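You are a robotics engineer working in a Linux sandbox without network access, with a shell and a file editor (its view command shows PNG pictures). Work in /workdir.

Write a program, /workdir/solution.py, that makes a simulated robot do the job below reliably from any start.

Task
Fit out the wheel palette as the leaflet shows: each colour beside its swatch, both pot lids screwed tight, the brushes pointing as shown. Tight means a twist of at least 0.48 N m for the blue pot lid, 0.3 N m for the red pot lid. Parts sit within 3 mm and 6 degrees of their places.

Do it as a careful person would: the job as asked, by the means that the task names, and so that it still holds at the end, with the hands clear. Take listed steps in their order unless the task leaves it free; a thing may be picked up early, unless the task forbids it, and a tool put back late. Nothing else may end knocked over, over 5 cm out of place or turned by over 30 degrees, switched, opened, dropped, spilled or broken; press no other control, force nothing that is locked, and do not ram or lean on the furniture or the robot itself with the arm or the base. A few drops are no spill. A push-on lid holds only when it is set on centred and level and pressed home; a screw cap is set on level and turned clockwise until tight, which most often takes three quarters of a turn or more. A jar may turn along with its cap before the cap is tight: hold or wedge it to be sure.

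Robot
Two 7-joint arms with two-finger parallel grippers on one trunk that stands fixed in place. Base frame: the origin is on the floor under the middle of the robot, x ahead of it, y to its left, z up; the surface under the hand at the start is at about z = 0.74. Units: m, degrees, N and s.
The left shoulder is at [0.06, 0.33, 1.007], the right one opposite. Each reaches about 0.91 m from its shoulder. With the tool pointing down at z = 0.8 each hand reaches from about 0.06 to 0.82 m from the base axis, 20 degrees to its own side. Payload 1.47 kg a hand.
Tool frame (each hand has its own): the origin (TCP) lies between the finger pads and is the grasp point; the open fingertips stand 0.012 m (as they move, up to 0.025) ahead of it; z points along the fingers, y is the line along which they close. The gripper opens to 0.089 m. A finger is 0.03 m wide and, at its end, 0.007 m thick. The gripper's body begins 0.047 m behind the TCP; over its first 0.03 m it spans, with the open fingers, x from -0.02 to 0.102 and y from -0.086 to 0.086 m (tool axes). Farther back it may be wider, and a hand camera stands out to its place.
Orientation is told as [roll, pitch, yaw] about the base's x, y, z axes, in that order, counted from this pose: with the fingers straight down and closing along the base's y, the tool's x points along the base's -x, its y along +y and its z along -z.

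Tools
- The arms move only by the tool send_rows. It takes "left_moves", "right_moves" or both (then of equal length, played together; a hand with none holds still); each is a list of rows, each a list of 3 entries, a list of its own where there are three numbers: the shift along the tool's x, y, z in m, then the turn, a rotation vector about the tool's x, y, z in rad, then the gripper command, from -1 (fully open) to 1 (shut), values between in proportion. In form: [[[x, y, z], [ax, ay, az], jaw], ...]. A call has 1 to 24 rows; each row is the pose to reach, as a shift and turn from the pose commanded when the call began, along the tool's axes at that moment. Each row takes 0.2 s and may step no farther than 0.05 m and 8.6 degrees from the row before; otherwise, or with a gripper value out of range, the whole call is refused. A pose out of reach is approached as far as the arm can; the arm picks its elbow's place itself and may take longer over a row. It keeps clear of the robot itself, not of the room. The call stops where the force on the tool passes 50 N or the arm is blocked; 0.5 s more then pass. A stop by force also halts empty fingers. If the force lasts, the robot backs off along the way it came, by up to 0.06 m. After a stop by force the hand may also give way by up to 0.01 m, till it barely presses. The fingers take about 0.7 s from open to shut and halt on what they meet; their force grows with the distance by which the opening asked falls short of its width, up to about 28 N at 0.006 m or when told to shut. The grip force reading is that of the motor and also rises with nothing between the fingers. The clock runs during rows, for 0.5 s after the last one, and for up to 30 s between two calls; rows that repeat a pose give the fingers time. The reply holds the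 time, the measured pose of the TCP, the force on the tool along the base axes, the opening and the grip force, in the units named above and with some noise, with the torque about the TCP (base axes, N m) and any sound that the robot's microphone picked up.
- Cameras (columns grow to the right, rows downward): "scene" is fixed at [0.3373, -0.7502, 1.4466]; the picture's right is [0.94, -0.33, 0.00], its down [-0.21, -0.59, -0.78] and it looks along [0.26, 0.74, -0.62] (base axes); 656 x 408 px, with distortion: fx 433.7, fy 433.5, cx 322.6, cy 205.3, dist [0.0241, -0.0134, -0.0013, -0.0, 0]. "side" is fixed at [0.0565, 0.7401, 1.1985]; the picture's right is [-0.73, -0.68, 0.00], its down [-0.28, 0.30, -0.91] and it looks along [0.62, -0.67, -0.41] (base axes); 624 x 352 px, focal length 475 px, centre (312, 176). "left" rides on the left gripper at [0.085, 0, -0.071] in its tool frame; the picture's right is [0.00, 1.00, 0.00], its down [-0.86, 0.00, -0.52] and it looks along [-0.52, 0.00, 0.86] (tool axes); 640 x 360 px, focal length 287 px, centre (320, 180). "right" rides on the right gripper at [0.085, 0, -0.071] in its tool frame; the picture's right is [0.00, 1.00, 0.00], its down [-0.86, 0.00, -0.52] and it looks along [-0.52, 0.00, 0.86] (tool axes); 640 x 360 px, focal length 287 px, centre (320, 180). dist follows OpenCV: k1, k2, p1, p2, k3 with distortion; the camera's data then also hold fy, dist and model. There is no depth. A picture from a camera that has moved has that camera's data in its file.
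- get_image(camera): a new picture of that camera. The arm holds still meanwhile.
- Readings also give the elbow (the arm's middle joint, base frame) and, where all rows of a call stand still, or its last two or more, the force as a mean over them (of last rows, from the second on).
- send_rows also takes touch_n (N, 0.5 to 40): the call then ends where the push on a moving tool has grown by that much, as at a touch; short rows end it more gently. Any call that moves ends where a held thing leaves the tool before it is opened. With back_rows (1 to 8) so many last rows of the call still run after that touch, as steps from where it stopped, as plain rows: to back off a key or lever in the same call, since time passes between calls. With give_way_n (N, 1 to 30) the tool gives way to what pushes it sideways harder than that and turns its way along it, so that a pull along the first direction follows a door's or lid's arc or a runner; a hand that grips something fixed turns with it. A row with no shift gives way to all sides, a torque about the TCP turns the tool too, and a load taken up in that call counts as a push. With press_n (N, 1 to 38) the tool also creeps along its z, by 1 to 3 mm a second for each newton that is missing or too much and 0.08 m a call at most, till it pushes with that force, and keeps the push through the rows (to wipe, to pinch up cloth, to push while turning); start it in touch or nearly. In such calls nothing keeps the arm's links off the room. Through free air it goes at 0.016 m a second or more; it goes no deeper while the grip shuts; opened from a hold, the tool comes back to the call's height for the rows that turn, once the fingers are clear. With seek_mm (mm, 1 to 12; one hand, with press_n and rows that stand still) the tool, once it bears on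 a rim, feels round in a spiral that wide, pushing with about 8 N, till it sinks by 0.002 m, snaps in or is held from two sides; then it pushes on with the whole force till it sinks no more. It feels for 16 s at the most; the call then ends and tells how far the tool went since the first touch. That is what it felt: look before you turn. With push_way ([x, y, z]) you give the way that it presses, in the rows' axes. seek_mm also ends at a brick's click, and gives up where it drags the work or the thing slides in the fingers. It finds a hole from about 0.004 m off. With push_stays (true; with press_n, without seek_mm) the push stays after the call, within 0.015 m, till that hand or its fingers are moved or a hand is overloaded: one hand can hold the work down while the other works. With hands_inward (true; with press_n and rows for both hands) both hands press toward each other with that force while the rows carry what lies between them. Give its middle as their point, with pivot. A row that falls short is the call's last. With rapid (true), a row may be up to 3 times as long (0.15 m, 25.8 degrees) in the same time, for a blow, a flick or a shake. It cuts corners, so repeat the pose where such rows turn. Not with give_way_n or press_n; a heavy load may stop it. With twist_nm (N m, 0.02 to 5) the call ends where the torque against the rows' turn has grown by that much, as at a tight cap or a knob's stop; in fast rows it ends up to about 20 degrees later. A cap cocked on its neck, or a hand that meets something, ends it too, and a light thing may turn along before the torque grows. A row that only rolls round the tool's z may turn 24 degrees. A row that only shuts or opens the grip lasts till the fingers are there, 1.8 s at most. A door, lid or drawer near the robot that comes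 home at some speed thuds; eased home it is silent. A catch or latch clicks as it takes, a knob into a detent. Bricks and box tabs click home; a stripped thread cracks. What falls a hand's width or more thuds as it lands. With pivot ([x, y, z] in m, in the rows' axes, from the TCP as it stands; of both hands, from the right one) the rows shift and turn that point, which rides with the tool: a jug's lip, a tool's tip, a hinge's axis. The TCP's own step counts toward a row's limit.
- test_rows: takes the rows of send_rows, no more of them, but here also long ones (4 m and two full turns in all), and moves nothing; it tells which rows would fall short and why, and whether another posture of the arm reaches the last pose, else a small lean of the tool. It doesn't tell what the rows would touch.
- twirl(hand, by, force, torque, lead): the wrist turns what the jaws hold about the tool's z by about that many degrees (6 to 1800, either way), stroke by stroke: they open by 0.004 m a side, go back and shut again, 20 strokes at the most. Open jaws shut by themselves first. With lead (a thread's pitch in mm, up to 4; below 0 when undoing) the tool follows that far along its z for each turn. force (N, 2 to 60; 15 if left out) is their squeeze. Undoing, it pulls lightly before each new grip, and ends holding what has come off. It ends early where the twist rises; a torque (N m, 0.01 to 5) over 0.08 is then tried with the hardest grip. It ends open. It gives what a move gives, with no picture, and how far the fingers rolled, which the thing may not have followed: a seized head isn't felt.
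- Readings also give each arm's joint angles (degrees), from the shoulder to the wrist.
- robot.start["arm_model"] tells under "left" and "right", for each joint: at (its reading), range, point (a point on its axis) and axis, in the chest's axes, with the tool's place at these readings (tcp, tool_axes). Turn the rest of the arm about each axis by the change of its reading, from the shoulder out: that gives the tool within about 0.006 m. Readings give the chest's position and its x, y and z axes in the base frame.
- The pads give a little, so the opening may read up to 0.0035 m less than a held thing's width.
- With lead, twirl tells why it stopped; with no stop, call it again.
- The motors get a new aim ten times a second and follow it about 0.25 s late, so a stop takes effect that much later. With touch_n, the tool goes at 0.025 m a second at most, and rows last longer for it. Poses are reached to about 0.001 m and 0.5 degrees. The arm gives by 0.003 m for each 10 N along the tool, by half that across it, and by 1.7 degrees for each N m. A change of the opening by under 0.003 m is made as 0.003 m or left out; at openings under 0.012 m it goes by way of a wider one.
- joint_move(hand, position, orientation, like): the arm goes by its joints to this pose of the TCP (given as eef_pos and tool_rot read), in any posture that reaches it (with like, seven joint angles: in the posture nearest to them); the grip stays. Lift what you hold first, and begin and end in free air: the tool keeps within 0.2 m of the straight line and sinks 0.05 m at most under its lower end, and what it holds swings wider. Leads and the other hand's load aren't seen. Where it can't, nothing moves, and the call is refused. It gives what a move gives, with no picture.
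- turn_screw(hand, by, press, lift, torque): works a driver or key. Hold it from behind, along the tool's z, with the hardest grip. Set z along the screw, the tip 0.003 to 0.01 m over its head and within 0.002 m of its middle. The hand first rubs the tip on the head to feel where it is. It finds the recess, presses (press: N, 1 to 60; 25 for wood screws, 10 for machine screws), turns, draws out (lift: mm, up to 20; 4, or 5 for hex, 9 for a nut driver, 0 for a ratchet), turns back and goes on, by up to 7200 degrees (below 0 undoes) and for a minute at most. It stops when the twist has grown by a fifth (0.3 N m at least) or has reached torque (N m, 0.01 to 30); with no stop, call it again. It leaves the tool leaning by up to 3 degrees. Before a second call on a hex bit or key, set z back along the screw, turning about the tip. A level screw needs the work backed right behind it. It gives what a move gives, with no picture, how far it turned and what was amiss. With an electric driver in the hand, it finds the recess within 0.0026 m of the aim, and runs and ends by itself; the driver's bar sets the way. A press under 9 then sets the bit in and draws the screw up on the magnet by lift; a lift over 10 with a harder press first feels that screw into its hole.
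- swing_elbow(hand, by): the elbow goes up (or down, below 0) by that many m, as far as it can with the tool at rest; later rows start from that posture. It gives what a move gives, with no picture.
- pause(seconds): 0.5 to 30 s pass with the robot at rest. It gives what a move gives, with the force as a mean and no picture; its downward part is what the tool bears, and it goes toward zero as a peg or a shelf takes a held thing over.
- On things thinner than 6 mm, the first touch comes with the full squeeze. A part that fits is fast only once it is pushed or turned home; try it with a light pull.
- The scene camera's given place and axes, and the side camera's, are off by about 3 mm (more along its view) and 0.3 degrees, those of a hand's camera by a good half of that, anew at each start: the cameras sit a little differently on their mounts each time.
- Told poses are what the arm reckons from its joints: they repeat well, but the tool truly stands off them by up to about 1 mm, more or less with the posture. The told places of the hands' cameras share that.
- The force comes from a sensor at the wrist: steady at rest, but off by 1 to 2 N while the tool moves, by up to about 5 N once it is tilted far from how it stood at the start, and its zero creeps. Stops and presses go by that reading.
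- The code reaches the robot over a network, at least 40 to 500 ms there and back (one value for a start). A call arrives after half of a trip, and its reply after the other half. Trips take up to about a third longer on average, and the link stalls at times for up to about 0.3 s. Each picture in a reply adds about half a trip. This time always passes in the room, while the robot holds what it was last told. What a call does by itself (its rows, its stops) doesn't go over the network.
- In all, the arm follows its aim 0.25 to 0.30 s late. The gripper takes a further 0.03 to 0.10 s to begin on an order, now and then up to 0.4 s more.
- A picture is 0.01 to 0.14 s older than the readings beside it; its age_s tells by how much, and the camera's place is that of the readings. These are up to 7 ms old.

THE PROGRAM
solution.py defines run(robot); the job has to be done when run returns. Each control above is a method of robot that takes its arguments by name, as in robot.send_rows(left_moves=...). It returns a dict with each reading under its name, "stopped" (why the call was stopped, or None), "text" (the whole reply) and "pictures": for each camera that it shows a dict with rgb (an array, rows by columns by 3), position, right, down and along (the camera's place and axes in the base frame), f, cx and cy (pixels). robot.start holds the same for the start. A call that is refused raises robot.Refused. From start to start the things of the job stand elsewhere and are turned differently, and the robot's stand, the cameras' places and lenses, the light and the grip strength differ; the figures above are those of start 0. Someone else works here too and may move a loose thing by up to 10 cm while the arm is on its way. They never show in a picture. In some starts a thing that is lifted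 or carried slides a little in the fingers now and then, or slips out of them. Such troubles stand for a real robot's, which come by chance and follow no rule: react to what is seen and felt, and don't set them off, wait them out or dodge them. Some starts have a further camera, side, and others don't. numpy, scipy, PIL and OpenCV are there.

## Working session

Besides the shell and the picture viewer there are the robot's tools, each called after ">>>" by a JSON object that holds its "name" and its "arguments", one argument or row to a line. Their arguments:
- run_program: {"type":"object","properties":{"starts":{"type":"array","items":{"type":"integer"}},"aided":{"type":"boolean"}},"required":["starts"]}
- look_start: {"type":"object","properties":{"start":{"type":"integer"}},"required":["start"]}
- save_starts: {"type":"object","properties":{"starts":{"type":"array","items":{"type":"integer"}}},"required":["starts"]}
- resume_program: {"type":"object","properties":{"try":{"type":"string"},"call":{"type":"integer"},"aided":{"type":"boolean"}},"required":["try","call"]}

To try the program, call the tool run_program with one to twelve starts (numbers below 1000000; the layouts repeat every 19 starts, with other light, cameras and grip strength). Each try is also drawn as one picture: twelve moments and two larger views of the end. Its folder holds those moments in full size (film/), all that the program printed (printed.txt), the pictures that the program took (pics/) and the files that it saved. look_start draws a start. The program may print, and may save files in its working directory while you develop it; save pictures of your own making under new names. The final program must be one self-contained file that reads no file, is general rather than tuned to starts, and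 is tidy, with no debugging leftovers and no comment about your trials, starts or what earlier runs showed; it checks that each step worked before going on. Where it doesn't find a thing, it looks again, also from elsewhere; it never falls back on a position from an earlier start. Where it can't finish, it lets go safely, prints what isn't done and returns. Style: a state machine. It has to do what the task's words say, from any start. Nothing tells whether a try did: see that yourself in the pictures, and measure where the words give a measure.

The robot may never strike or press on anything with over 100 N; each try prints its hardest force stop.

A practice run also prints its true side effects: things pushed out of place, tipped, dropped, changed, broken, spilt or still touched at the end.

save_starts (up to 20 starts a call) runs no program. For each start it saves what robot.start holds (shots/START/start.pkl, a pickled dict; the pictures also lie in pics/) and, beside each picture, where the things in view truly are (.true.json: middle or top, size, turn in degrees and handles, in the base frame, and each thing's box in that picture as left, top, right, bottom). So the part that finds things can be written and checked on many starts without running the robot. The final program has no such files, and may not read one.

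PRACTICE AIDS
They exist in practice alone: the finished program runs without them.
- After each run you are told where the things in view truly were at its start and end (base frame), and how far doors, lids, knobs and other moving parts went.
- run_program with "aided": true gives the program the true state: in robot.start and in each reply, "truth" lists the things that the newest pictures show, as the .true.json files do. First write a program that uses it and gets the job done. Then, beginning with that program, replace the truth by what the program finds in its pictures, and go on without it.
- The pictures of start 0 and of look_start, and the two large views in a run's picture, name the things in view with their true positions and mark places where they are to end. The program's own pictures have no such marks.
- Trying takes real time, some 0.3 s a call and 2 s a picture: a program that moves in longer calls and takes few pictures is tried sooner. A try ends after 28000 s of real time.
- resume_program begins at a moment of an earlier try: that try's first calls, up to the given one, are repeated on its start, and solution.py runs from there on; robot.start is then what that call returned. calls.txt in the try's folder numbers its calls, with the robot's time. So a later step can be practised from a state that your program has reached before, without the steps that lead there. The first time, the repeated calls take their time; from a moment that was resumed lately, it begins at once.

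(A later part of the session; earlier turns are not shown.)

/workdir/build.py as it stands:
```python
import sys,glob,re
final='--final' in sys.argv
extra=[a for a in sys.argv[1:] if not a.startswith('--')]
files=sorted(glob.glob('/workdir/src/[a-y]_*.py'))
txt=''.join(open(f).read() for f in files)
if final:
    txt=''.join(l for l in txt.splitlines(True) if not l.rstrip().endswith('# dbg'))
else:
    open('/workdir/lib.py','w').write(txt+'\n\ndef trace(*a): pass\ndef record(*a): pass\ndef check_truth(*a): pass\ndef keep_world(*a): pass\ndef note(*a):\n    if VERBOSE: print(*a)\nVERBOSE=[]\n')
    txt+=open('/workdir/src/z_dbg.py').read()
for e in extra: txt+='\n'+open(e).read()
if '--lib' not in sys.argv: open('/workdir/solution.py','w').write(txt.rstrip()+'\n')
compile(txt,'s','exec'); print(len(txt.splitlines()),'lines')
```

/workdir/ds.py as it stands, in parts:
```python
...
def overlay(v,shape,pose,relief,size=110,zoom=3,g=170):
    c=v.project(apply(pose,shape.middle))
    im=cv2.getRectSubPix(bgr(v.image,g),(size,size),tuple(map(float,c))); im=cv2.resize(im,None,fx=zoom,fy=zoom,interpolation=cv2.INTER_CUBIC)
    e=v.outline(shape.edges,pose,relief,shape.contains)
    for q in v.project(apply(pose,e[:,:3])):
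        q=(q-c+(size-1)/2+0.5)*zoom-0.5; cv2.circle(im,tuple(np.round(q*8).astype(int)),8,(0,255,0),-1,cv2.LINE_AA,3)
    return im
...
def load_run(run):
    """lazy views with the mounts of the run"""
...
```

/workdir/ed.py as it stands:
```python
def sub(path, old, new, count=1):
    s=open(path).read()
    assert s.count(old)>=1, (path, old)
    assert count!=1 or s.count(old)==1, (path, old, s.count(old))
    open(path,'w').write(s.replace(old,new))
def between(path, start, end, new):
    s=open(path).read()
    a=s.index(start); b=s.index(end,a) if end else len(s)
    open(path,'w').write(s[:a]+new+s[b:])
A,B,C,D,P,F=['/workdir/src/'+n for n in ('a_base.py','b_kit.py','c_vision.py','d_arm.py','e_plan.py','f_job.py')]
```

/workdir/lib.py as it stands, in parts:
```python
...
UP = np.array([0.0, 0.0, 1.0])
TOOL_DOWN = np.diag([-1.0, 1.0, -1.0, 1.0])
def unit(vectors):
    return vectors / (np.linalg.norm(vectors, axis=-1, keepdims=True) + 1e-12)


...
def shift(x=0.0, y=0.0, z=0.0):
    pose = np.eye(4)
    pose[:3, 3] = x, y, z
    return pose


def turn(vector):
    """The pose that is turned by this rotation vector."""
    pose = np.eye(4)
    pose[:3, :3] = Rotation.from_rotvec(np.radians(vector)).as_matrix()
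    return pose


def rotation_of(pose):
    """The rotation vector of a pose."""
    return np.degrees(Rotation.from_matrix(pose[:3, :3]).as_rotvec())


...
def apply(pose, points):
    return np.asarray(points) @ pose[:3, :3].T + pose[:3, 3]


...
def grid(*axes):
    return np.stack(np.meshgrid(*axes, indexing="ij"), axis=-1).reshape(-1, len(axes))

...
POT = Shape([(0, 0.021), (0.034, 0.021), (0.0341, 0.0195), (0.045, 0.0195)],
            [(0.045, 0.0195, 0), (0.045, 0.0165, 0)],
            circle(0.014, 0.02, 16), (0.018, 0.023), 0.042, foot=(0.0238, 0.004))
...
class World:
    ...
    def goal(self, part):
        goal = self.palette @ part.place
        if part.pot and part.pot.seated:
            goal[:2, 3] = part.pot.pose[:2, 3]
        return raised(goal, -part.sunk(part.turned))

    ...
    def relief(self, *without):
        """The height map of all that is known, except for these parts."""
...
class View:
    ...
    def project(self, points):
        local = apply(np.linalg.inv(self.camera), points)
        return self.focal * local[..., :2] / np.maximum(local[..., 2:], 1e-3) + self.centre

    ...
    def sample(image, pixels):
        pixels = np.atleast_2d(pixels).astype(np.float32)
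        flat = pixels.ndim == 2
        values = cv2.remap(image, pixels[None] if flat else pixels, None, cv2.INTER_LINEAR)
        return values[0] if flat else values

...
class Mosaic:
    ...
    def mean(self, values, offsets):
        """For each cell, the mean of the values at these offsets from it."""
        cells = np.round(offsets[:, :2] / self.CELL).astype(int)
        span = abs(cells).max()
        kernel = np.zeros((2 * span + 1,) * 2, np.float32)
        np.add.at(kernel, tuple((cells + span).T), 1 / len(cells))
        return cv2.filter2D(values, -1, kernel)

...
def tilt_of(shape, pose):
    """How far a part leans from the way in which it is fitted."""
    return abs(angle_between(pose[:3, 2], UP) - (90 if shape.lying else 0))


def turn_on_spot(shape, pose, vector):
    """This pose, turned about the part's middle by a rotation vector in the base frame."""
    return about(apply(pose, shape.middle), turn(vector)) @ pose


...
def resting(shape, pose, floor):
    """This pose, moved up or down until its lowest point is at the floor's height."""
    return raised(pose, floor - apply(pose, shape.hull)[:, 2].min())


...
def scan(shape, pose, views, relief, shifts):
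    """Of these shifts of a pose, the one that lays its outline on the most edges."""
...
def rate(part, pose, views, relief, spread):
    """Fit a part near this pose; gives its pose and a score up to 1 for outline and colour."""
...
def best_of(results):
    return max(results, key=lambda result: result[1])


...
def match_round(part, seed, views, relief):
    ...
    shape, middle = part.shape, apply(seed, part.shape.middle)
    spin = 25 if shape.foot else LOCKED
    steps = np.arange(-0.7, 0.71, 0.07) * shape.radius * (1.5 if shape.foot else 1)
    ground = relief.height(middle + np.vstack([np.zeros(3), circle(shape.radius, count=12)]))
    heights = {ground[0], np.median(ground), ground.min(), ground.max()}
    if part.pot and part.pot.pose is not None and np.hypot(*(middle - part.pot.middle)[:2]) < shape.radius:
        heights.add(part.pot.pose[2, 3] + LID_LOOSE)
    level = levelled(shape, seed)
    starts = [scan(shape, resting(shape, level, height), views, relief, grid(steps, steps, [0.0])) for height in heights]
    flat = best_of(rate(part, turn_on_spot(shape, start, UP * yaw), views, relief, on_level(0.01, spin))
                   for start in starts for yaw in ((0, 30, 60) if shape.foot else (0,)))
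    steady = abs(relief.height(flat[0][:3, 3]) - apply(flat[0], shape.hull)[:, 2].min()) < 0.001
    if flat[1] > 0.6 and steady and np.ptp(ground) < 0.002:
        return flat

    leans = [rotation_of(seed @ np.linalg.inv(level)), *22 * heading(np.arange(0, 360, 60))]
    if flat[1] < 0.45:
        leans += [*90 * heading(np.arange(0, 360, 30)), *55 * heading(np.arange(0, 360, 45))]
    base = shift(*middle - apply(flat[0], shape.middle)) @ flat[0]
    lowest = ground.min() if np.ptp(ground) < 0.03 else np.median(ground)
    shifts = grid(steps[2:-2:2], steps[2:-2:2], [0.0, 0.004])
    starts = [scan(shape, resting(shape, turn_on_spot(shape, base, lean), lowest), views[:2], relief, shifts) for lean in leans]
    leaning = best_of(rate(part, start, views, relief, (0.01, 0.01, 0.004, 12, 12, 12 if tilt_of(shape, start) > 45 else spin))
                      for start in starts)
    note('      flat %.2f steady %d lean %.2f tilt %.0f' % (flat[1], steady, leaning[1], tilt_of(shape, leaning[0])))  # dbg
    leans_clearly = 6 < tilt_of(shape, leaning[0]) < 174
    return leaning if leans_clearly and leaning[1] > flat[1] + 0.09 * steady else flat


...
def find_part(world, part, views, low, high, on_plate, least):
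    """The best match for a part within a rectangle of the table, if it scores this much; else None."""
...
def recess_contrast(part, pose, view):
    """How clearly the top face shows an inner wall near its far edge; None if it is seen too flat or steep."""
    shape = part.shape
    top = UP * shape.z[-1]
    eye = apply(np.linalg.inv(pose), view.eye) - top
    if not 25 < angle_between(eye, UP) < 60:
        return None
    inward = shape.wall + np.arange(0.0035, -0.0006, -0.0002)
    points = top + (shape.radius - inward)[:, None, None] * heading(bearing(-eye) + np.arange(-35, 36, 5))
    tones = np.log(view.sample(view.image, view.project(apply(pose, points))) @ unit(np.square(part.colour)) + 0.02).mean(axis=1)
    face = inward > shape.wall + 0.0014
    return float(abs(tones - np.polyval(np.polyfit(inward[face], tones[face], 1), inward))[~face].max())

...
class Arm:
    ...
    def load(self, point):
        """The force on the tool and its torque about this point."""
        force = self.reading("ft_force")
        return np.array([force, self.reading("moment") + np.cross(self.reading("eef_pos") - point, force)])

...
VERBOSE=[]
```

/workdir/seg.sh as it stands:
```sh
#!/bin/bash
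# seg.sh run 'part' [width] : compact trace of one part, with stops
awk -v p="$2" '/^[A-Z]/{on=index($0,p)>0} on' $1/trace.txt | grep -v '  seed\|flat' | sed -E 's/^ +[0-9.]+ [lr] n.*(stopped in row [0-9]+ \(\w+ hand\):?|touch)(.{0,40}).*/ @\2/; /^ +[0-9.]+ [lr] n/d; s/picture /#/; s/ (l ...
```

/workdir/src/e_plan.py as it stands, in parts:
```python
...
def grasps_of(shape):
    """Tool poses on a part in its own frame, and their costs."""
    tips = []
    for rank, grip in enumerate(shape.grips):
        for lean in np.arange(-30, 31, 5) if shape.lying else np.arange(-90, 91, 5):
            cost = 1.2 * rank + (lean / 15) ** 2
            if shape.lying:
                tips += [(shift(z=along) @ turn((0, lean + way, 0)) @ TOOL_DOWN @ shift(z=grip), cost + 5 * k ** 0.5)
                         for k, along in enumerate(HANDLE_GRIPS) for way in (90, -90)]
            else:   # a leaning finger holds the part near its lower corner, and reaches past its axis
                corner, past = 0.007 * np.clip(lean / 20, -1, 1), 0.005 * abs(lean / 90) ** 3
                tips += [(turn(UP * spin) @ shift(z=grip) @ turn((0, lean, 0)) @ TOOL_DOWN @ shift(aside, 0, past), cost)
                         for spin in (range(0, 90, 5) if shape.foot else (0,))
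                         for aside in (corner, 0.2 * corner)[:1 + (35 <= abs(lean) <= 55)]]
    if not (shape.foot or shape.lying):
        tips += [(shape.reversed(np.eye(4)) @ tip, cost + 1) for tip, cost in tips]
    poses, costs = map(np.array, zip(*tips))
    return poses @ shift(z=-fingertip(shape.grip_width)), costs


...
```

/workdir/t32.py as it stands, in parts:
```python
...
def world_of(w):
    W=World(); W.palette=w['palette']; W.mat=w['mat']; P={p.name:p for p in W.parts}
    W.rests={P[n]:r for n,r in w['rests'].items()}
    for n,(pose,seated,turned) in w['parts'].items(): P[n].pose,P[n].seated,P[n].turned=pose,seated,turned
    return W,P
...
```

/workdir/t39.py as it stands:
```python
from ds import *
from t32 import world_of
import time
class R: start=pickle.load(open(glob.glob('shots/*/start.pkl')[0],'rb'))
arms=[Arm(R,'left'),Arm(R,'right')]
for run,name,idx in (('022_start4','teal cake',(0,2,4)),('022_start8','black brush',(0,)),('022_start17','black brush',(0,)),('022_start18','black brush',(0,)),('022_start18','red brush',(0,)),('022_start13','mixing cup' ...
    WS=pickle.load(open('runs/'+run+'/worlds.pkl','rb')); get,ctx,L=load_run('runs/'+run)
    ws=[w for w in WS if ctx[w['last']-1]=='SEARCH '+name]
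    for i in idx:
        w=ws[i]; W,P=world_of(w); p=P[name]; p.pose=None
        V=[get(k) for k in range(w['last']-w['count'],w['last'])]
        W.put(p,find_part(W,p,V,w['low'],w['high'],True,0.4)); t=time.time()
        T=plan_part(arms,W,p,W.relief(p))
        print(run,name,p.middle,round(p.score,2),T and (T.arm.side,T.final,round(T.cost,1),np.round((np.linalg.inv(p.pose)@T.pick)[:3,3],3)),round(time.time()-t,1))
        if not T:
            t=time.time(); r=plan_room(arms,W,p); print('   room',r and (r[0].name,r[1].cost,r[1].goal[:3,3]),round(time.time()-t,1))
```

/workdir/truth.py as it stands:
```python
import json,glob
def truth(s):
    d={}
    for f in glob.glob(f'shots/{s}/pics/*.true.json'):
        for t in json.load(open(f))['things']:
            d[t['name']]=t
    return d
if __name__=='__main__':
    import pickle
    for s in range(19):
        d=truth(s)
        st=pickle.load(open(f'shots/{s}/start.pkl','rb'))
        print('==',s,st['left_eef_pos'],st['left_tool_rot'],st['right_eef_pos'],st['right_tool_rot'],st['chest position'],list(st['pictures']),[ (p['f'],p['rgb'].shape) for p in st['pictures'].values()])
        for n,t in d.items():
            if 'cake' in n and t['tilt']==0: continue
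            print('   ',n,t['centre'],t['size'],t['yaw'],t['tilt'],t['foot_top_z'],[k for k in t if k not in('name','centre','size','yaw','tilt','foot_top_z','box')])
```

```bash
cd /workdir; export OMP_NUM_THREADS=1 OPENBLAS_NUM_THREADS=1; python - <<'E'
from ed import *
sub(C,'''    starts = [scan(shape, resting(shape, level, height), views, relief, grid(steps, steps, [0.0])) for height in heights]
''','''    starts = [scan(shape, resting(shape, level, z), views, relief, grid(steps, steps, [0.0])) for z in heights]
''')
sub(C,'''    starts = [scan(shape, resting(shape, turn_on_spot(shape, base, lean), lowest), views[:2], relief, shifts) for lean in leans]
    leaning = best_of(rate(part, start, views, relief, (0.01, 0.01, 0.004, 12, 12, 12 if tilt_of(shape, start) > 45 else spin))
                      for start in starts)
''','''    starts = [scan(shape, resting(shape, turn_on_spot(shape, base, lean), lowest), views[:2], relief, shifts)
              for lean in leans]
    spreads = [(0.01, 0.01, 0.004, 12, 12, 12 if tilt_of(shape, start) > 45 else spin) for start in starts]
    leaning = best_of(rate(part, start, views, relief, spread) for start, spread in zip(starts, spreads))
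''')
sub(C,'''    tones = np.log(view.sample(view.image, view.project(apply(pose, points))) @ unit(np.square(part.colour)) + 0.02).mean(axis=1)
''','''    colours = view.sample(view.image, view.project(apply(pose, points)))
    tones = np.log(colours @ unit(np.square(part.colour)) + 0.02).mean(axis=1)
''')
sub(P,'''                tips += [(turn(UP * spin) @ shift(z=grip) @ turn((0, lean, 0)) @ TOOL_DOWN @ shift(aside, 0, past), cost)
''','''                leaning = shift(z=grip) @ turn((0, lean, 0)) @ TOOL_DOWN
                tips += [(turn(UP * spin) @ leaning @ shift(aside, 0.0, past), cost)
''')
E
python build.py --lib; python t39.py 2>&1 | cut -c1-170 | tail -7; python build.py x_drop.py
```

```text
1923 lines
   room ('green cake', np.float64(0.06243827891009679), array([ 0.4743, -0.0403,  0.748 ])) 1.5
022_start8 black brush [0.6752 0.0548 0.7799] 0.71 ('left', False, np.float64(20.2), array([ 0.009, -0.019,  0.014])) 2.7
022_start17 black brush [ 0.6495 -0.254   0.7588] 0.66 ('right', True, np.float64(0.6), array([-0.   , -0.018, -0.01 ])) 0.1
022_start18 black brush [ 0.6515 -0.2145  0.7686] 0.68 ('right', False, np.float64(6.8), array([ 0.   , -0.021,  0.01 ])) 0.8
022_start18 red brush [ 0.6465 -0.2222  0.7729] 0.67 ('right', True, np.float64(3.5), array([ 0.003, -0.017, -0.009])) 0.1
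022_start13 mixing cup [ 0.6286 -0.1424  0.7883] 0.64 ('right', True, np.float64(0.9), array([-0.   ,  0.   ,  0.031])) 0.2
022_start13 red brush [ 0.5903 -0.2755  0.7704] 0.67 ('right', True, np.float64(2.1), array([ 0.002, -0.021, -0.01 ])) 0.1
1946 lines
```

>>> {"name": "run_program", "arguments": {
  "starts": [24,26,29,31,33,35],
  "aided": true
}}

```text
start 24: the program ran to its end; ended at 2363 s after 1057 calls; force stops 0; side effects: none; picture: runs/024_start24/film.png
truly, at the start (base frame, m): wheel palette middle [0.623, -0.05, 0.765], turned -90.0 degrees; green colour cake middle [0.459, 0.193, 0.756], turned -20.0 degrees; pink colour cake middle [0.437, 0.312, 0.754], turned -92.0 degrees; black colour cake middle [0.357, 0.056, 0.748], turned 140.0 degrees; yellow colour cake middle [0.58, 0.166, 0.756], turned -91.0 degrees; blue colour cake middle [0.577, 0.312, 0.756], turned -169.0 degrees; brown colour cake middle [0.77, 0.233, 0.753], turned 140.0 degrees; red colour cake middle [0.622, 0.242, 0.756], turned -98.0 degrees; grey colour cake middle [0.7, 0.319, 0.756], turned 33.0 degrees; teal colour cake middle [0.633, 0.173, 0.756], turned 90.0 degrees; orange colour cake middle [0.57, 0.255, 0.756], turned 46.0 degrees; beige colour cake middle [0.693, 0.268, 0.756], turned 81.0 degrees; purple colour cake middle [0.692, 0.196, 0.756], turned 132.0 degrees; mixing cup middle [0.728, -0.41, 0.759], turned 90.0 degrees; masking tape roll middle [0.451, -0.4, 0.757], turned 178.0 degrees; blue water pot middle [0.728, -0.263, 0.77], turned -90.0 degrees
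truly, at the end (base frame, m): wheel palette middle [0.623, -0.05, 0.765], turned -90.0 degrees; green colour cake middle [0.551, 0.05, 0.77], turned -30.0 degrees; pink colour cake middle [0.623, -0.074, 0.77], turned -112.0 degrees; black colour cake middle [0.695, 0.05, 0.77], turned 175.0 degrees; yellow colour cake middle [0.706, 0.008, 0.77], turned -10.0 degrees; blue colour cake middle [0.551, -0.033, 0.77], turned -144.0 degrees; brown colour cake middle [0.623, 0.091, 0.77], turned 116.0 degrees; red colour cake middle [0.665, -0.063, 0.77], turned -53.0 degrees; grey colour cake middle [0.665, 0.081, 0.77], turned 53.0 degrees; teal colour cake middle [0.54, 0.008, 0.77], turned 95.0 degrees; orange colour cake middle [0.695, -0.033, 0.77], turned 111.0 degrees; beige colour cake middle [0.582, 0.08, 0.77], turned 51.0 degrees; purple colour cake middle [0.582, -0.064, 0.77], turned 77.0 degrees; mixing cup middle [0.623, 0.009, 0.773], turned -158.0 degrees; masking tape roll middle [0.623, -0.127, 0.771], turned 1.0 degrees; blue water pot middle [0.695, -0.128, 0.784], turned -91.0 degrees
Not done: red lid

start 26: the program ran to its end; ended at 1254 s after 686 calls; force stops 0; side effects: none; picture: runs/024_start26/film.png
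truly, at the start (base frame, m): wheel palette middle [0.623, -0.1, 0.765], turned -90.0 degrees; green colour cake middle [0.381, 0.045, 0.748], turned 83.0 degrees; pink colour cake middle [0.384, 0.204, 0.748], turned -101.0 degrees; black colour cake middle [0.435, 0.208, 0.753], turned 149.0 degrees; yellow colour cake middle [0.617, 0.285, 0.756], turned 65.0 degrees; blue colour cake middle [0.581, 0.216, 0.756], turned -141.0 degrees; brown colour cake middle [0.769, 0.225, 0.754], turned 81.0 degrees; red colour cake middle [0.753, 0.139, 0.756], turned 138.0 degrees; grey colour cake middle [0.584, 0.142, 0.756], turned -94.0 degrees; teal colour cake middle [0.712, 0.226, 0.756], turned 83.0 degrees; orange colour cake middle [0.644, 0.209, 0.756], turned -153.0 degrees; beige colour cake middle [0.696, 0.168, 0.756], turned -90.0 degrees; purple colour cake middle [0.633, 0.157, 0.756], turned -3.0 degrees; mixing cup middle [0.72, -0.49, 0.759], turned 36.0 degrees; masking tape roll middle [0.437, -0.281, 0.755], turned -47.0 degrees; blue water pot middle [0.728, -0.313, 0.77], turned -90.0 degrees
truly, at the end (base frame, m): wheel palette middle [0.623, -0.099, 0.765], turned -90.0 degrees; green colour cake middle [0.552, 0.0, 0.77], turned 68.0 degrees; pink colour cake middle [0.623, -0.124, 0.77], turned -96.0 degrees; black colour cake middle [0.695, 0.0, 0.77], turned 40.0 degrees; yellow colour cake middle [0.707, -0.042, 0.77], turned -91.0 degrees; blue colour cake middle [0.552, -0.083, 0.77], turned -111.0 degrees; brown colour cake middle [0.623, 0.041, 0.77], turned -46.0 degrees; red colour cake middle [0.664, -0.113, 0.77], turned 99.0 degrees; grey colour cake middle [0.665, 0.03, 0.77], turned -54.0 degrees; teal colour cake middle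 [0.54, -0.042, 0.77], turned 83.0 degrees; orange colour cake middle [0.696, -0.083, 0.77], turned -62.0 degrees; beige colour cake middle [0.582, 0.03, 0.77], turned -105.0 degrees; purple colour cake middle [0.582, -0.113, 0.77], turned -23.0 degrees; mixing cup middle [0.624, -0.041, 0.773], turned 95.0 degrees; masking tape roll middle [0.623, -0.178, 0.771], turned 121.0 degrees; blue water pot middle [0.695, -0.177, 0.784], turned -91.0 degrees
The palette is fitted out.

start 29: the program ran to its end; ended at 1238 s after 675 calls; force stops 0; side effects: none; picture: runs/024_start29/film.png
truly, at the start (base frame, m): wheel palette middle [0.623, -0.1, 0.765], turned -90.0 degrees; green colour cake middle [0.366, 0.077, 0.748], turned -142.0 degrees; pink colour cake middle [0.49, 0.242, 0.756], turned -150.0 degrees; black colour cake middle [0.436, 0.163, 0.754], turned 99.0 degrees; yellow colour cake middle [0.563, 0.255, 0.756], turned 90.0 degrees; blue colour cake middle [0.581, 0.109, 0.756], turned 88.0 degrees; brown colour cake middle [0.752, 0.302, 0.754], turned -7.0 degrees; red colour cake middle [0.744, 0.243, 0.756], turned -16.0 degrees; grey colour cake middle [0.633, 0.189, 0.756], turned 90.0 degrees; teal colour cake middle [0.588, 0.178, 0.756], turned 172.0 degrees; orange colour cake middle [0.688, 0.238, 0.756], turned 38.0 degrees; beige colour cake middle [0.761, 0.186, 0.756], turned 140.0 degrees; purple colour cake middle [0.648, 0.14, 0.756], turned -87.0 degrees; mixing cup middle [0.728, -0.46, 0.759], turned 90.0 degrees; masking tape roll middle [0.627, -0.542, 0.749], turned -77.0 degrees; blue water pot middle [0.728, -0.313, 0.77], turned -90.0 degrees
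truly, at the end (base frame, m): wheel palette middle [0.623, -0.1, 0.765], turned -90.0 degrees; green colour cake middle [0.552, 0.0, 0.77], turned -163.0 degrees; pink colour cake middle [0.623, -0.125, 0.77], turned -45.0 degrees; black colour cake middle [0.696, -0.001, 0.77], turned -14.0 degrees; yellow colour cake middle [0.706, -0.042, 0.77], turned 143.0 degrees; blue colour cake middle [0.551, -0.084, 0.77], turned 139.0 degrees; brown colour cake middle [0.623, 0.041, 0.77], turned -29.0 degrees; red colour cake middle [0.664, -0.114, 0.77], turned -61.0 degrees; grey colour cake middle [0.665, 0.03, 0.77], turned 126.0 degrees; teal colour cake middle [0.54, -0.042, 0.77], turned -170.0 degrees; orange colour cake middle [0.695, -0.084, 0.77], turned -85.0 degrees; beige colour cake middle [0.582, 0.03, 0.77], turned 10.0 degrees; purple colour cake middle [0.582, -0.114, 0.77], turned -128.0 degrees; mixing cup middle [0.623, -0.042, 0.773], turned 121.0 degrees; masking tape roll middle [0.624, -0.177, 0.771], turned 106.0 degrees; blue water pot middle [0.695, -0.178, 0.784], turned -91.0 degrees
The palette is fitted out.

start 31: the program ran to its end; ended at 2444 s after 1095 calls; force stops 0; side effects: none; picture: runs/024_start31/film.png
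truly, at the start (base frame, m): wheel palette middle [0.673, -0.15, 0.765], turned -90.0 degrees; green colour cake middle [0.417, 0.143, 0.748], turned -42.0 degrees; pink colour cake middle [0.557, 0.255, 0.753], turned 153.0 degrees; black colour cake middle [0.502, 0.027, 0.756], turned -46.0 degrees; yellow colour cake middle [0.616, 0.253, 0.753], turned 31.0 degrees; blue colour cake middle [0.613, 0.139, 0.756], turned 90.0 degrees; brown colour cake middle [0.628, 0.061, 0.756], turned 125.0 degrees; red colour cake middle [0.82, 0.22, 0.753], turned 36.0 degrees; grey colour cake middle [0.683, 0.139, 0.756], turned 90.0 degrees; teal colour cake middle [0.683, 0.073, 0.756], turned 90.0 degrees; orange colour cake middle [0.685, 0.214, 0.756], turned 150.0 degrees; beige colour cake middle [0.784, 0.131, 0.756], turned -156.0 degrees; purple colour cake middle [0.761, 0.224, 0.756], turned 118.0 degrees; mixing cup middle [0.766, -0.552, 0.758], turned -136.0 degrees; masking tape roll middle [0.497, -0.498, 0.757], turned 165.0 degrees; blue water pot middle [0.778, -0.363, 0.77], turned -90.0 degrees
truly, at the end (base frame, m): wheel palette middle [0.673, -0.149, 0.765], turned -90.0 degrees; green colour cake middle [0.601, -0.05, 0.77], turned -71.0 degrees; pink colour cake middle [0.673, -0.174, 0.77], turned -91.0 degrees; black colour cake middle [0.745, -0.05, 0.77], turned -95.0 degrees; yellow colour cake middle [0.756, -0.091, 0.77], turned -67.0 degrees; blue colour cake middle [0.602, -0.133, 0.77], turned 154.0 degrees; brown colour cake middle [0.674, -0.008, 0.77], turned 125.0 degrees; red colour cake middle [0.715, -0.162, 0.77], turned -122.0 degrees; grey colour cake middle [0.715, -0.019, 0.77], turned 170.0 degrees; teal colour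 cake middle [0.59, -0.092, 0.77], turned 101.0 degrees; orange colour cake middle [0.745, -0.132, 0.77], turned 130.0 degrees; beige colour cake middle [0.632, -0.02, 0.77], turned 103.0 degrees; purple colour cake middle [0.632, -0.163, 0.77], turned 153.0 degrees; mixing cup middle [0.673, -0.091, 0.773], turned -64.0 degrees; masking tape roll middle [0.674, -0.227, 0.771], turned -165.0 degrees; blue water pot middle [0.745, -0.227, 0.784], turned -91.0 degrees
The palette is fitted out.

start 33: the program ran to its end; ended at 1336 s after 746 calls; force stops 0; side effects: none; picture: runs/024_start33/film.png
truly, at the start (base frame, m): wheel palette middle [0.623, -0.2, 0.765], turned -90.0 degrees; green colour cake middle [0.384, 0.112, 0.748], turned 76.0 degrees; pink colour cake middle [0.376, -0.089, 0.748], turned -49.0 degrees; black colour cake middle [0.464, -0.088, 0.756], turned -109.0 degrees; yellow colour cake middle [0.576, 0.205, 0.753], turned -60.0 degrees; blue colour cake middle [0.56, 0.075, 0.756], turned -51.0 degrees; brown colour cake middle [0.563, 0.023, 0.756], turned 90.0 degrees; red colour cake middle [0.683, 0.106, 0.756], turned -93.0 degrees; grey colour cake middle [0.644, 0.187, 0.756], turned -36.0 degrees; teal colour cake middle [0.633, 0.023, 0.756], turned 90.0 degrees; orange colour cake middle [0.759, 0.102, 0.756], turned -152.0 degrees; beige colour cake middle [0.711, 0.169, 0.756], turned 74.0 degrees; purple colour cake middle [0.703, 0.023, 0.756], turned 90.0 degrees; mixing cup middle [0.73, -0.594, 0.759], turned 110.0 degrees; masking tape roll middle [0.58, -0.641, 0.749], turned 179.0 degrees; blue water pot middle [0.728, -0.413, 0.77], turned -90.0 degrees
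truly, at the end (base frame, m): wheel palette middle [0.623, -0.199, 0.765], turned -90.0 degrees; green colour cake middle [0.552, -0.1, 0.77], turned 46.0 degrees; pink colour cake middle [0.623, -0.225, 0.77], turned -113.0 degrees; black colour cake middle [0.695, -0.101, 0.77], turned -118.0 degrees; yellow colour cake middle [0.706, -0.142, 0.77], turned -36.0 degrees; blue colour cake middle [0.551, -0.183, 0.77], turned -76.0 degrees; brown colour cake middle [0.623, -0.059, 0.77], turned 85.0 degrees; red colour cake middle [0.664, -0.213, 0.77], turned -161.0 degrees; grey colour cake middle [0.665, -0.07, 0.77], turned 34.0 degrees; teal colour cake middle [0.54, -0.142, 0.77], turned 70.0 degrees; orange colour cake middle [0.695, -0.184, 0.77], turned -54.0 degrees; beige colour cake middle [0.582, -0.07, 0.77], turned 54.0 degrees; purple colour cake middle [0.582, -0.214, 0.77], turned 160.0 degrees; mixing cup middle [0.623, -0.141, 0.773], turned 133.0 degrees; masking tape roll middle [0.623, -0.278, 0.771], turned -148.0 degrees; blue water pot middle [0.695, -0.278, 0.784], turned -91.0 degrees
The palette is fitted out.

start 35: the program ran to its end; ended at 1338 s after 757 calls; force stops 0; side effects: none; picture: runs/024_start35/film.png
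truly, at the start (base frame, m): wheel palette middle [0.596, -0.115, 0.765], turned -175.0 degrees; green colour cake middle [0.327, 0.015, 0.748], turned -52.0 degrees; pink colour cake middle [0.434, 0.205, 0.753], turned 149.0 degrees; black colour cake middle [0.465, 0.066, 0.756], turned 108.0 degrees; yellow colour cake middle [0.585, 0.29, 0.756], turned 109.0 degrees; blue colour cake middle [0.565, 0.224, 0.756], turned -176.0 degrees; brown colour cake middle [0.56, 0.174, 0.756], turned 19.0 degrees; red colour cake middle [0.681, 0.261, 0.756], turned -116.0 degrees; grey colour cake middle [0.77, 0.218, 0.753], turned 141.0 degrees; teal colour cake middle [0.741, 0.294, 0.756], turned 133.0 degrees; orange colour cake middle [0.629, 0.193, 0.756], turned -160.0 degrees; beige colour cake middle [0.592, 0.094, 0.756], turned -114.0 degrees; purple colour cake middle [0.734, 0.14, 0.756], turned 4.0 degrees; mixing cup middle [0.728, -0.46, 0.759], turned 90.0 degrees; masking tape roll middle [0.375, -0.373, 0.749], turned -1.0 degrees; blue water pot middle [0.728, -0.313, 0.77], turned -90.0 degrees
truly, at the end (base frame, m): wheel palette middle [0.596, -0.115, 0.765], turned -175.0 degrees; green colour cake middle [0.69, -0.035, 0.77], turned -78.0 degrees; pink colour cake middle [0.571, -0.117, 0.77], turned 97.0 degrees; black colour cake middle [0.701, -0.178, 0.77], turned -42.0 degrees; yellow colour cake middle [0.661, -0.193, 0.77], turned 64.0 degrees; blue colour cake middle [0.607, -0.042, 0.77], turned 160.0 degrees; brown colour cake middle [0.736, -0.103, 0.77], turned -7.0 degrees; red colour cake middle [0.586, -0.157, 0.77], turned -57.0 degrees; grey colour cake middle [0.729, -0.145, 0.77], turned 35.0 degrees; teal colour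 cake middle [0.647, -0.027, 0.77], turned 82.0 degrees; orange colour cake middle [0.618, -0.185, 0.77], turned -106.0 degrees; beige colour cake middle [0.722, -0.062, 0.77], turned -179.0 degrees; purple colour cake middle [0.579, -0.074, 0.77], turned -71.0 degrees; mixing cup middle [0.654, -0.11, 0.773], turned 120.0 degrees; masking tape roll middle [0.519, -0.121, 0.771], turned 63.0 degrees; blue water pot middle [0.524, -0.193, 0.784], turned -87.0 degrees
The palette is fitted out.
```

```bash
cd /workdir; export OMP_NUM_THREADS=1 OPENBLAS_NUM_THREADS=1; python build.py --final; cp -r src old/src_v8; python an.py 024 | sed 's/DROP LOST/D/g; s/ | /\n   /g' | awk 'length($0)>70 || /start/' | cut -c1-330; ./seg.sh runs/024_start24 'red lid' 170 | head -16
```

```text
1842 lines
024_start24 grip 29 
   red lid:P a 7.2 a 7.2 ASIDE a 0.4 P a 6.4 6.3 6.4 6.4 6.7 a 3.5 4.1 3.8 4.1 4.2 ASIDE a -1.5 P a 6.6 6.4 6.6 6.6 6.7 a 6.9 5.4 3.7 R T122:0.03 S P via12.3 a 28.9 a 28.9 ASIDE S P S P S P S P S I P S P S I
024_start26 grip 28 
   red brush:P D S P via8.3 a -3.8 S P a 0.4 I || The palette is fitted out.
024_start29 grip 28 
024_start31 grip 29 
   pink:P c8.8 D S P a ASIDE P via17.3 a -0.2 S P via12.4 a -0.2 S P a ASIDE P via17.3 a 0.9 S P via11.5 a -0.6 S P a ASIDE P via17.3 a 0.0 S P via12.5 a -1.1 S P a ASIDE P via17.3 a 0.7 S P via12.6 a -0.9 S P a -0.2
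   red pot:P D S P a a 8.6 9.0 9.0 8.4 8.3 a 7.1 7.1 7.2 7.2 7.2 a 7.2 7.3 7.1 7.0 7.1 ASIDE a -0.9 P a 7.5 -0.0
024_start33 grip 29 
   red brush:P D S P via5.3 S P via8.9 S P via9.1 a -2.1 S P c6.2 a -0.8
024_start35 grip 28 
   purple:P D S P via12.5 a -0.4 S P a ASIDE P via17.3 a 1.2 S P via12.9 a 0.2 S P a 0.1
   black brush:P D S P via7.7 a -2.9 S P a 0.5 I || The palette is fitted out.
APPROACH| #79| sight .87 -.3 .4 .9| plan right 1 1.4 5 5
ALIGN| #80| held .69 -.2 -.2 -. . -. .7 -.1 -.3 -.1 .4 -. | recess .06 .0| pal .8 .2 -. .03
SEAT| @ the force on the tool changed by as muc| gap 7.2 -.1 .7 -.1
ALIGN| #81| held .68 -.3 .1 -. .6 -. .68 . .1 -.4 .3 -. | recess .04 .0| pal .8 .1 .1 -.0
SEAT| @ the force on the tool changed by as muc| gap 7.2 -.2 .2 -.2
SET_ASIDE
ALIGN| #82| held .79 .3 .3 -. -.1 -. .8 .6 .3 -.4 -.6 -. 
SEAT| @ the force on the tool changed by as muc| gap .4 -.6 .2 .3
APPROACH| #83| sight .77 -.3 -.1 .6| plan left 1 1.5 5 5
ALIGN| #84| held .59 -.7 . -. . . .6 -.3 .1 -.6 -.7 . | recess .04 .0| pal .81 -.3 -.2 .01
SEAT| @ the force on the tool changed by as muc| gap 6.4 .2 -.4 .2| rim .1 . 2. -21. 15. 1.| @ the force on the tool changed by as muc| gap 6.3 -.8 -.1 .3| rim -.1 .5 2.3
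ALIGN| #85| held .48 2. -.3 . -1.8 -. .6 .3 .1 2.7 1. -.| recess .0 .0| pal .82 -. -.2 .02
SEAT| @ the force on the tool changed by as muc| gap 3.5 -.5 .6 .2| rim .5 .3 2.2 -36. 5. 8.| @ the force on the tool changed by as muc| gap 4.1 -.6 -.4 .2| rim -.6 1.2 2
SET_ASIDE
ALIGN| #86| held .55 .5 .2 . -1.7 -. .69 -.8 .4 2. .5 . 
SEAT| @ the force on the tool changed by as muc| gap -1.5 -.1 .4 -.1
```

```bash
cd /workdir; export OMP_NUM_THREADS=1 OPENBLAS_NUM_THREADS=1; head -3 runs/024_start24/trace.txt | cut -c1-200;  ./seg.sh runs/024_start24 'red pot' 200 | head; ./seg.sh runs/024_start24 'red lid' 170 | tail -n +17 | head -22;  python - <<'E'
from ds import *
get,ctx,L=load_run('runs/024_start24')
print([(k,c) for k,c in ctx.items() if 'red pot' in c or 'red lid' in c][:30])
ks=[k for k,c in ctx.items() if 'red pot' in c][-2:]+[79,80,84,85]
cv2.imwrite('v/m.png',np.vstack([np.hstack([cv2.imread(get(k).file) for k in ks[i:i+3]]) for i in (0,3)]))
E
```

```text
   drops ['red brush', 'red pot', 'mixing cup', 'blue pot', 'black brush', 'brown cake', 'tape roll']
FIND_PALETTE 
      3.5 l n14 [0.3, 0.5998, 0.9997] [0.0, 0.1, 93.3] miss [ 0.  -0.2 -0.3] 0.1 F[0.1, 0.2, -0.2] M[-0.03, 0.02, 0.0] w0.0888 0.0 st0.373 j6 72.3/69 j7 -117.7/-135 j5 -19.1 J -2 -30 -39   
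APPROACH| #71| sight .77 -.4 .3 .7| plan right 1 .1 0 0
DROP 7 9
SEARCH| #72| #73| #74| pal .72 .3 -. .05| found .5525 -.1288 .7844 0 .44 1
APPROACH| #87| sight .77 -.5 -1.3 .7| plan left 1 .2 0 0
ALIGN| #88| held .6 -.2 .2 -. . . .61 .2 .2 -.5 -.1 . | recess .02 .0| pal .73 .3 -.1 .02
SEAT| @ the force on the tool changed by as muc| gap 6.6 .3 .6 -.2| rim -.8 .9 2.7 -11. -14. 1.| @ the force on the tool changed by as muc| gap 6.4 .5 .3 .3| rim -.1 . 2.
ALIGN| #89| held .6 1.9 -.1 . -2. . .66 .6 .1 1.7 .1 -. | recess .01 .0| pal .73 -.1 -.3 .02
SEAT| @ the force on the tool changed by as muc| gap 6.9 -.2 -.7 .2| rim -.5 .8 2.8 -1. 11. -3.| @ the force on the tool changed by as muc| gap 5.4 -.6 -.1 .3| rim -.3 .6
CHECK| #90| pal .77 . .3 -.02| sight .35 .5 1.4 1.0
REACH_LID
TURN_LID| @ the torque grew by the amount asked; th| twist 32 .03| twist 93 .0| twist 121 .0| stroke 122 .03
TURN_LID
SEARCH| #91| #92| #93| pal .89 -. -.1 -.02| sight .27 .3 -1.7 4.8| found .442 -.123 .7707 95 .72 0
APPROACH| #94| sight .64 -. . 2.8| plan left 0 12.3 53 5
ALIGN| #95| held .77 -1.4 .2 -. -.8 . .79 -2. .2 1.3 -1.7 . 
SEAT| @ the force on the tool changed by as muc| gap 28.9 .4 . . 
ALIGN| #96| held .79 -.5 .3 . -.4 -. .8 -.7 .3 .5 -.6 -. 
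SEAT| @ the force on the tool changed by as muc| gap 28.9 .3 .4 . 
SET_ASIDE| @ the force on the tool changed by as muc
SEARCH| #97| #98| #99| pal .87 .2 .5 -.01| found None| #100| #101| #102| #103| #104| #105| #106| #107| #108| #109| #110| #111| #112| #113| pal .83 -.2 -.3 -.02| found red
APPROACH| #114| sight .19 -.1 -.3 4.3
SEARCH| #115| #116| #117| pal .84 1.4 .4 .05| found None| #118| #119| #120| #121| #122| #123| #124| #125| #126| #127| #128| #129| #130| #131| pal .84 -1.3 -.3 -.01| found
APPROACH| #156| sight .18 -.1 .1 1.0
SEARCH| #157| #158| #159| pal .87 -. .3 -.03| found red pot None| found None| #160| #161| #162| #163| #164| #165| #166| #167| #168| #169| #170| #171| #172| #173| pal .86 
APPROACH| #174| sight .15 -.7 -.4 4.4
[(71, 'APPROACH red pot'), (72, 'SEARCH red pot'), (73, 'SEARCH red pot'), (74, 'SEARCH red pot'), (79, 'APPROACH red lid'), (80, 'ALIGN red lid'), (81, 'ALIGN red lid'), (82, 'ALIGN red lid'), (83, 'APPROACH red lid'), (84, 'ALIGN red lid'), (85, 'ALIGN red lid'), (86, 'ALIGN red lid'), (87, 'APPROACH red lid'), (88, 'ALIGN red lid'), (89, 'ALIGN red lid'), (90, 'CHECK red lid'), (91, 'SEARCH red lid'), (92, 'SEARCH red lid'), (93, 'SEARCH red lid'), (94, 'APPROACH red lid'), (95, 'ALIGN red lid'), (96, 'ALIGN red lid'), (97, 'SEARCH red lid'), (98, 'SEARCH red lid'), (99, 'SEARCH red lid'), (100, 'SEARCH red lid'), (101, 'SEARCH red lid'), (102, 'SEARCH red lid'), (103, 'SEARCH red lid'), (104, 'SEARCH red lid')]
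```

View /workdir/v/m.png

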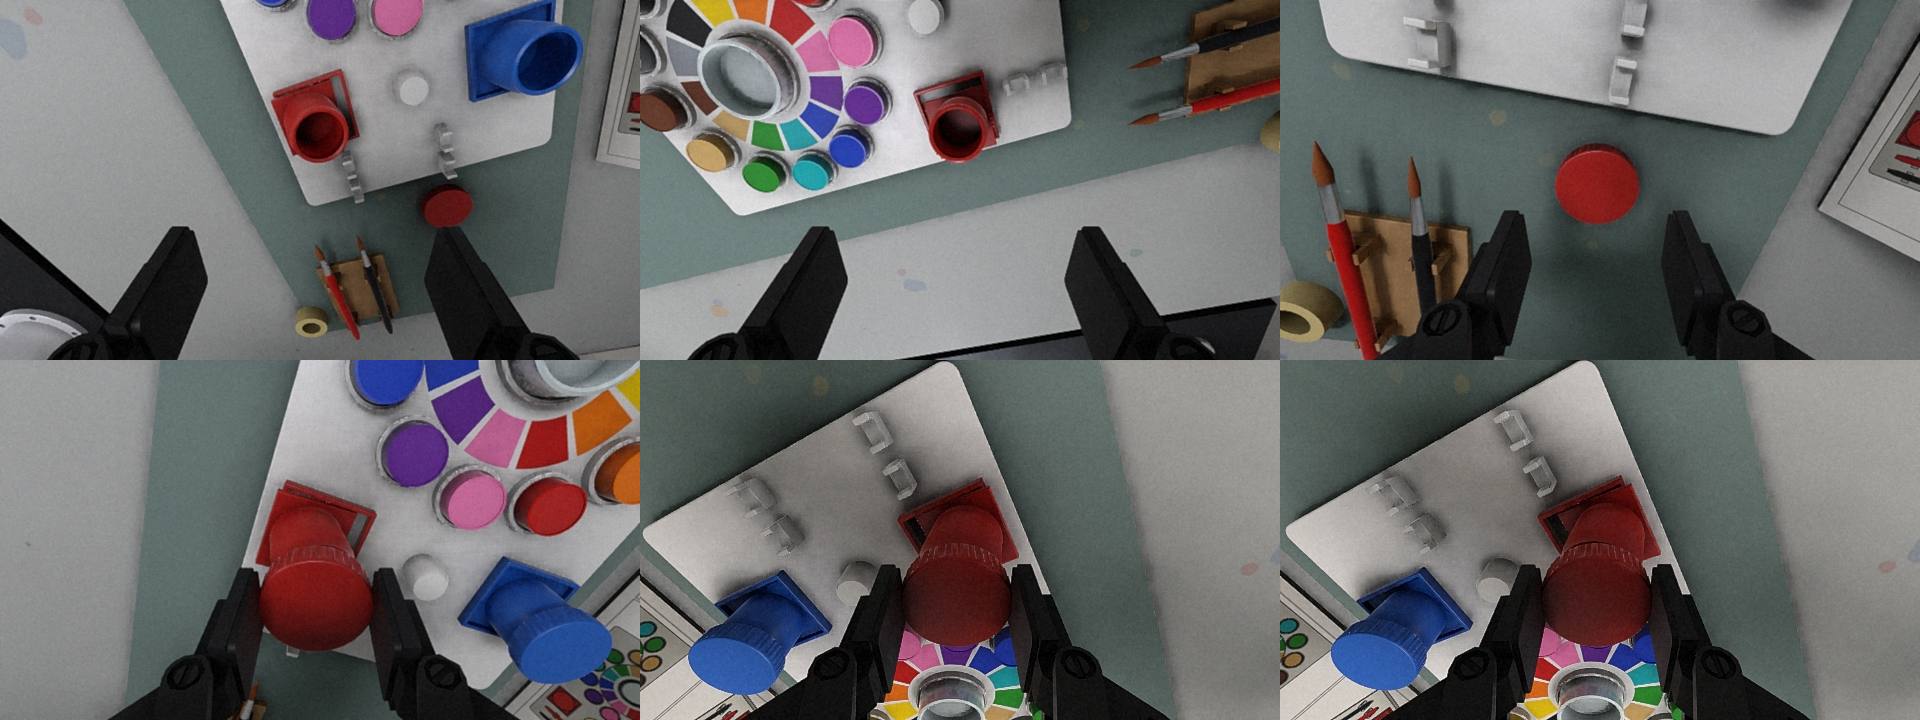

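```bash
cd /workdir; export OMP_NUM_THREADS=1 OPENBLAS_NUM_THREADS=1; python build.py --lib; cat > t36.py <<'E'
from ds import *
from t32 import world_of
import lib,sys
lib.VERBOSE.append(1)
run='runs/024_start24'
WS=pickle.load(open(run+'/worlds.pkl','rb')); get,ctx,L=load_run(run)
w=[w for w in WS if w['last']==75][0]
W,P=world_of(w); p=P['red pot']; p.pose=None
V=[get(k) for k in range(w['last']-w['count'],w['last'])]
pose=find_part(W,p,V,w['low'],w['high'],True,0.4); R=W.relief(p)
rng=np.random.default_rng(0); res=[]
for _ in range(150):
    s=shift(*rng.normal(0,.003,2),rng.uniform(0,.008))@turn_on_spot(POT,pose,rng.normal(0,8,3))
    res.append(rate(p,s,V,R,(0.01,0.01,0.004,12,12,25)))
res.sort(key=lambda r:-r[1])
for x,q in res[:4]: print(round(q,2),(x-W.goal(p))[:3,3],rotation_of(x@np.linalg.inv(W.goal(p))))
cv2.imwrite('v/m.png',np.vstack([np.hstack([overlay(v,POT,x,R,130,2.5) for v in V]) for x in (pose,res[0][0])]))
E
python t36.py | grep -v ' 0\.[012][0-9]*$' | cut -c1-150 | tail -22; ./seg.sh runs/024_start31 'pink cake' 400 | grep -o '#[0-9]*| held.*recess [^|]*' | sed 's/held.*| recess/recess/'
```

```text
1923 lines
      flat 0.12 steady 0 lean 0.17 tilt 56
      flat 0.15 steady 0 lean 0.09 tilt 87
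      flat 0.15 steady 1 lean 0.19 tilt 90
      flat 0.26 steady 0 lean 0.30 tilt 58
      flat 0.44 steady 1 lean 0.40 tilt 17
   seed red pot [ 0.537 -0.12   0.755] [ 0.5525 -0.1288  0.7619] 0 0.44
      flat 0.31 steady 0 lean 0.30 tilt 90
      flat 0.06 steady 0 lean 0.37 tilt 92
      flat 0.17 steady 0 lean 0.16 tilt 52
      flat 0.06 steady 0 lean 0.16 tilt 89
      flat 0.44 steady 1 lean 0.45 tilt 5
   seed red pot [ 0.543 -0.122  0.771] [ 0.5525 -0.1288  0.7619] 0 0.44
      flat 0.24 steady 1 lean 0.28 tilt 89
      flat 0.31 steady 0 lean 0.42 tilt 89
   seed red pot [ 0.651 -0.05   0.771] [ 0.6521 -0.0615  0.7939] 89 0.3
      flat 0.17 steady 0 lean 0.18 tilt 89
      flat 0.16 steady 0 lean 0.25 tilt 90
      flat 0.08 steady 0 lean 0.13 tilt 56
0.57 [-0.007  -0.0005  0.0042] [ 7.9525  8.6185 88.8924]
0.57 [-0.007  -0.0005  0.0042] [ 7.9544  8.6051 88.8288]
0.47 [-0.      0.004   0.0029] [ 5.3406 -3.1548 89.2514]
0.46 [-0.0075 -0.0004  0.0025] [11.9389 10.4435 88.5175]
#39| recess .06 .15
#51| recess .03 .1
#63| recess .03 .06
#75| recess .05 .05
#87| recess .13 .05
```

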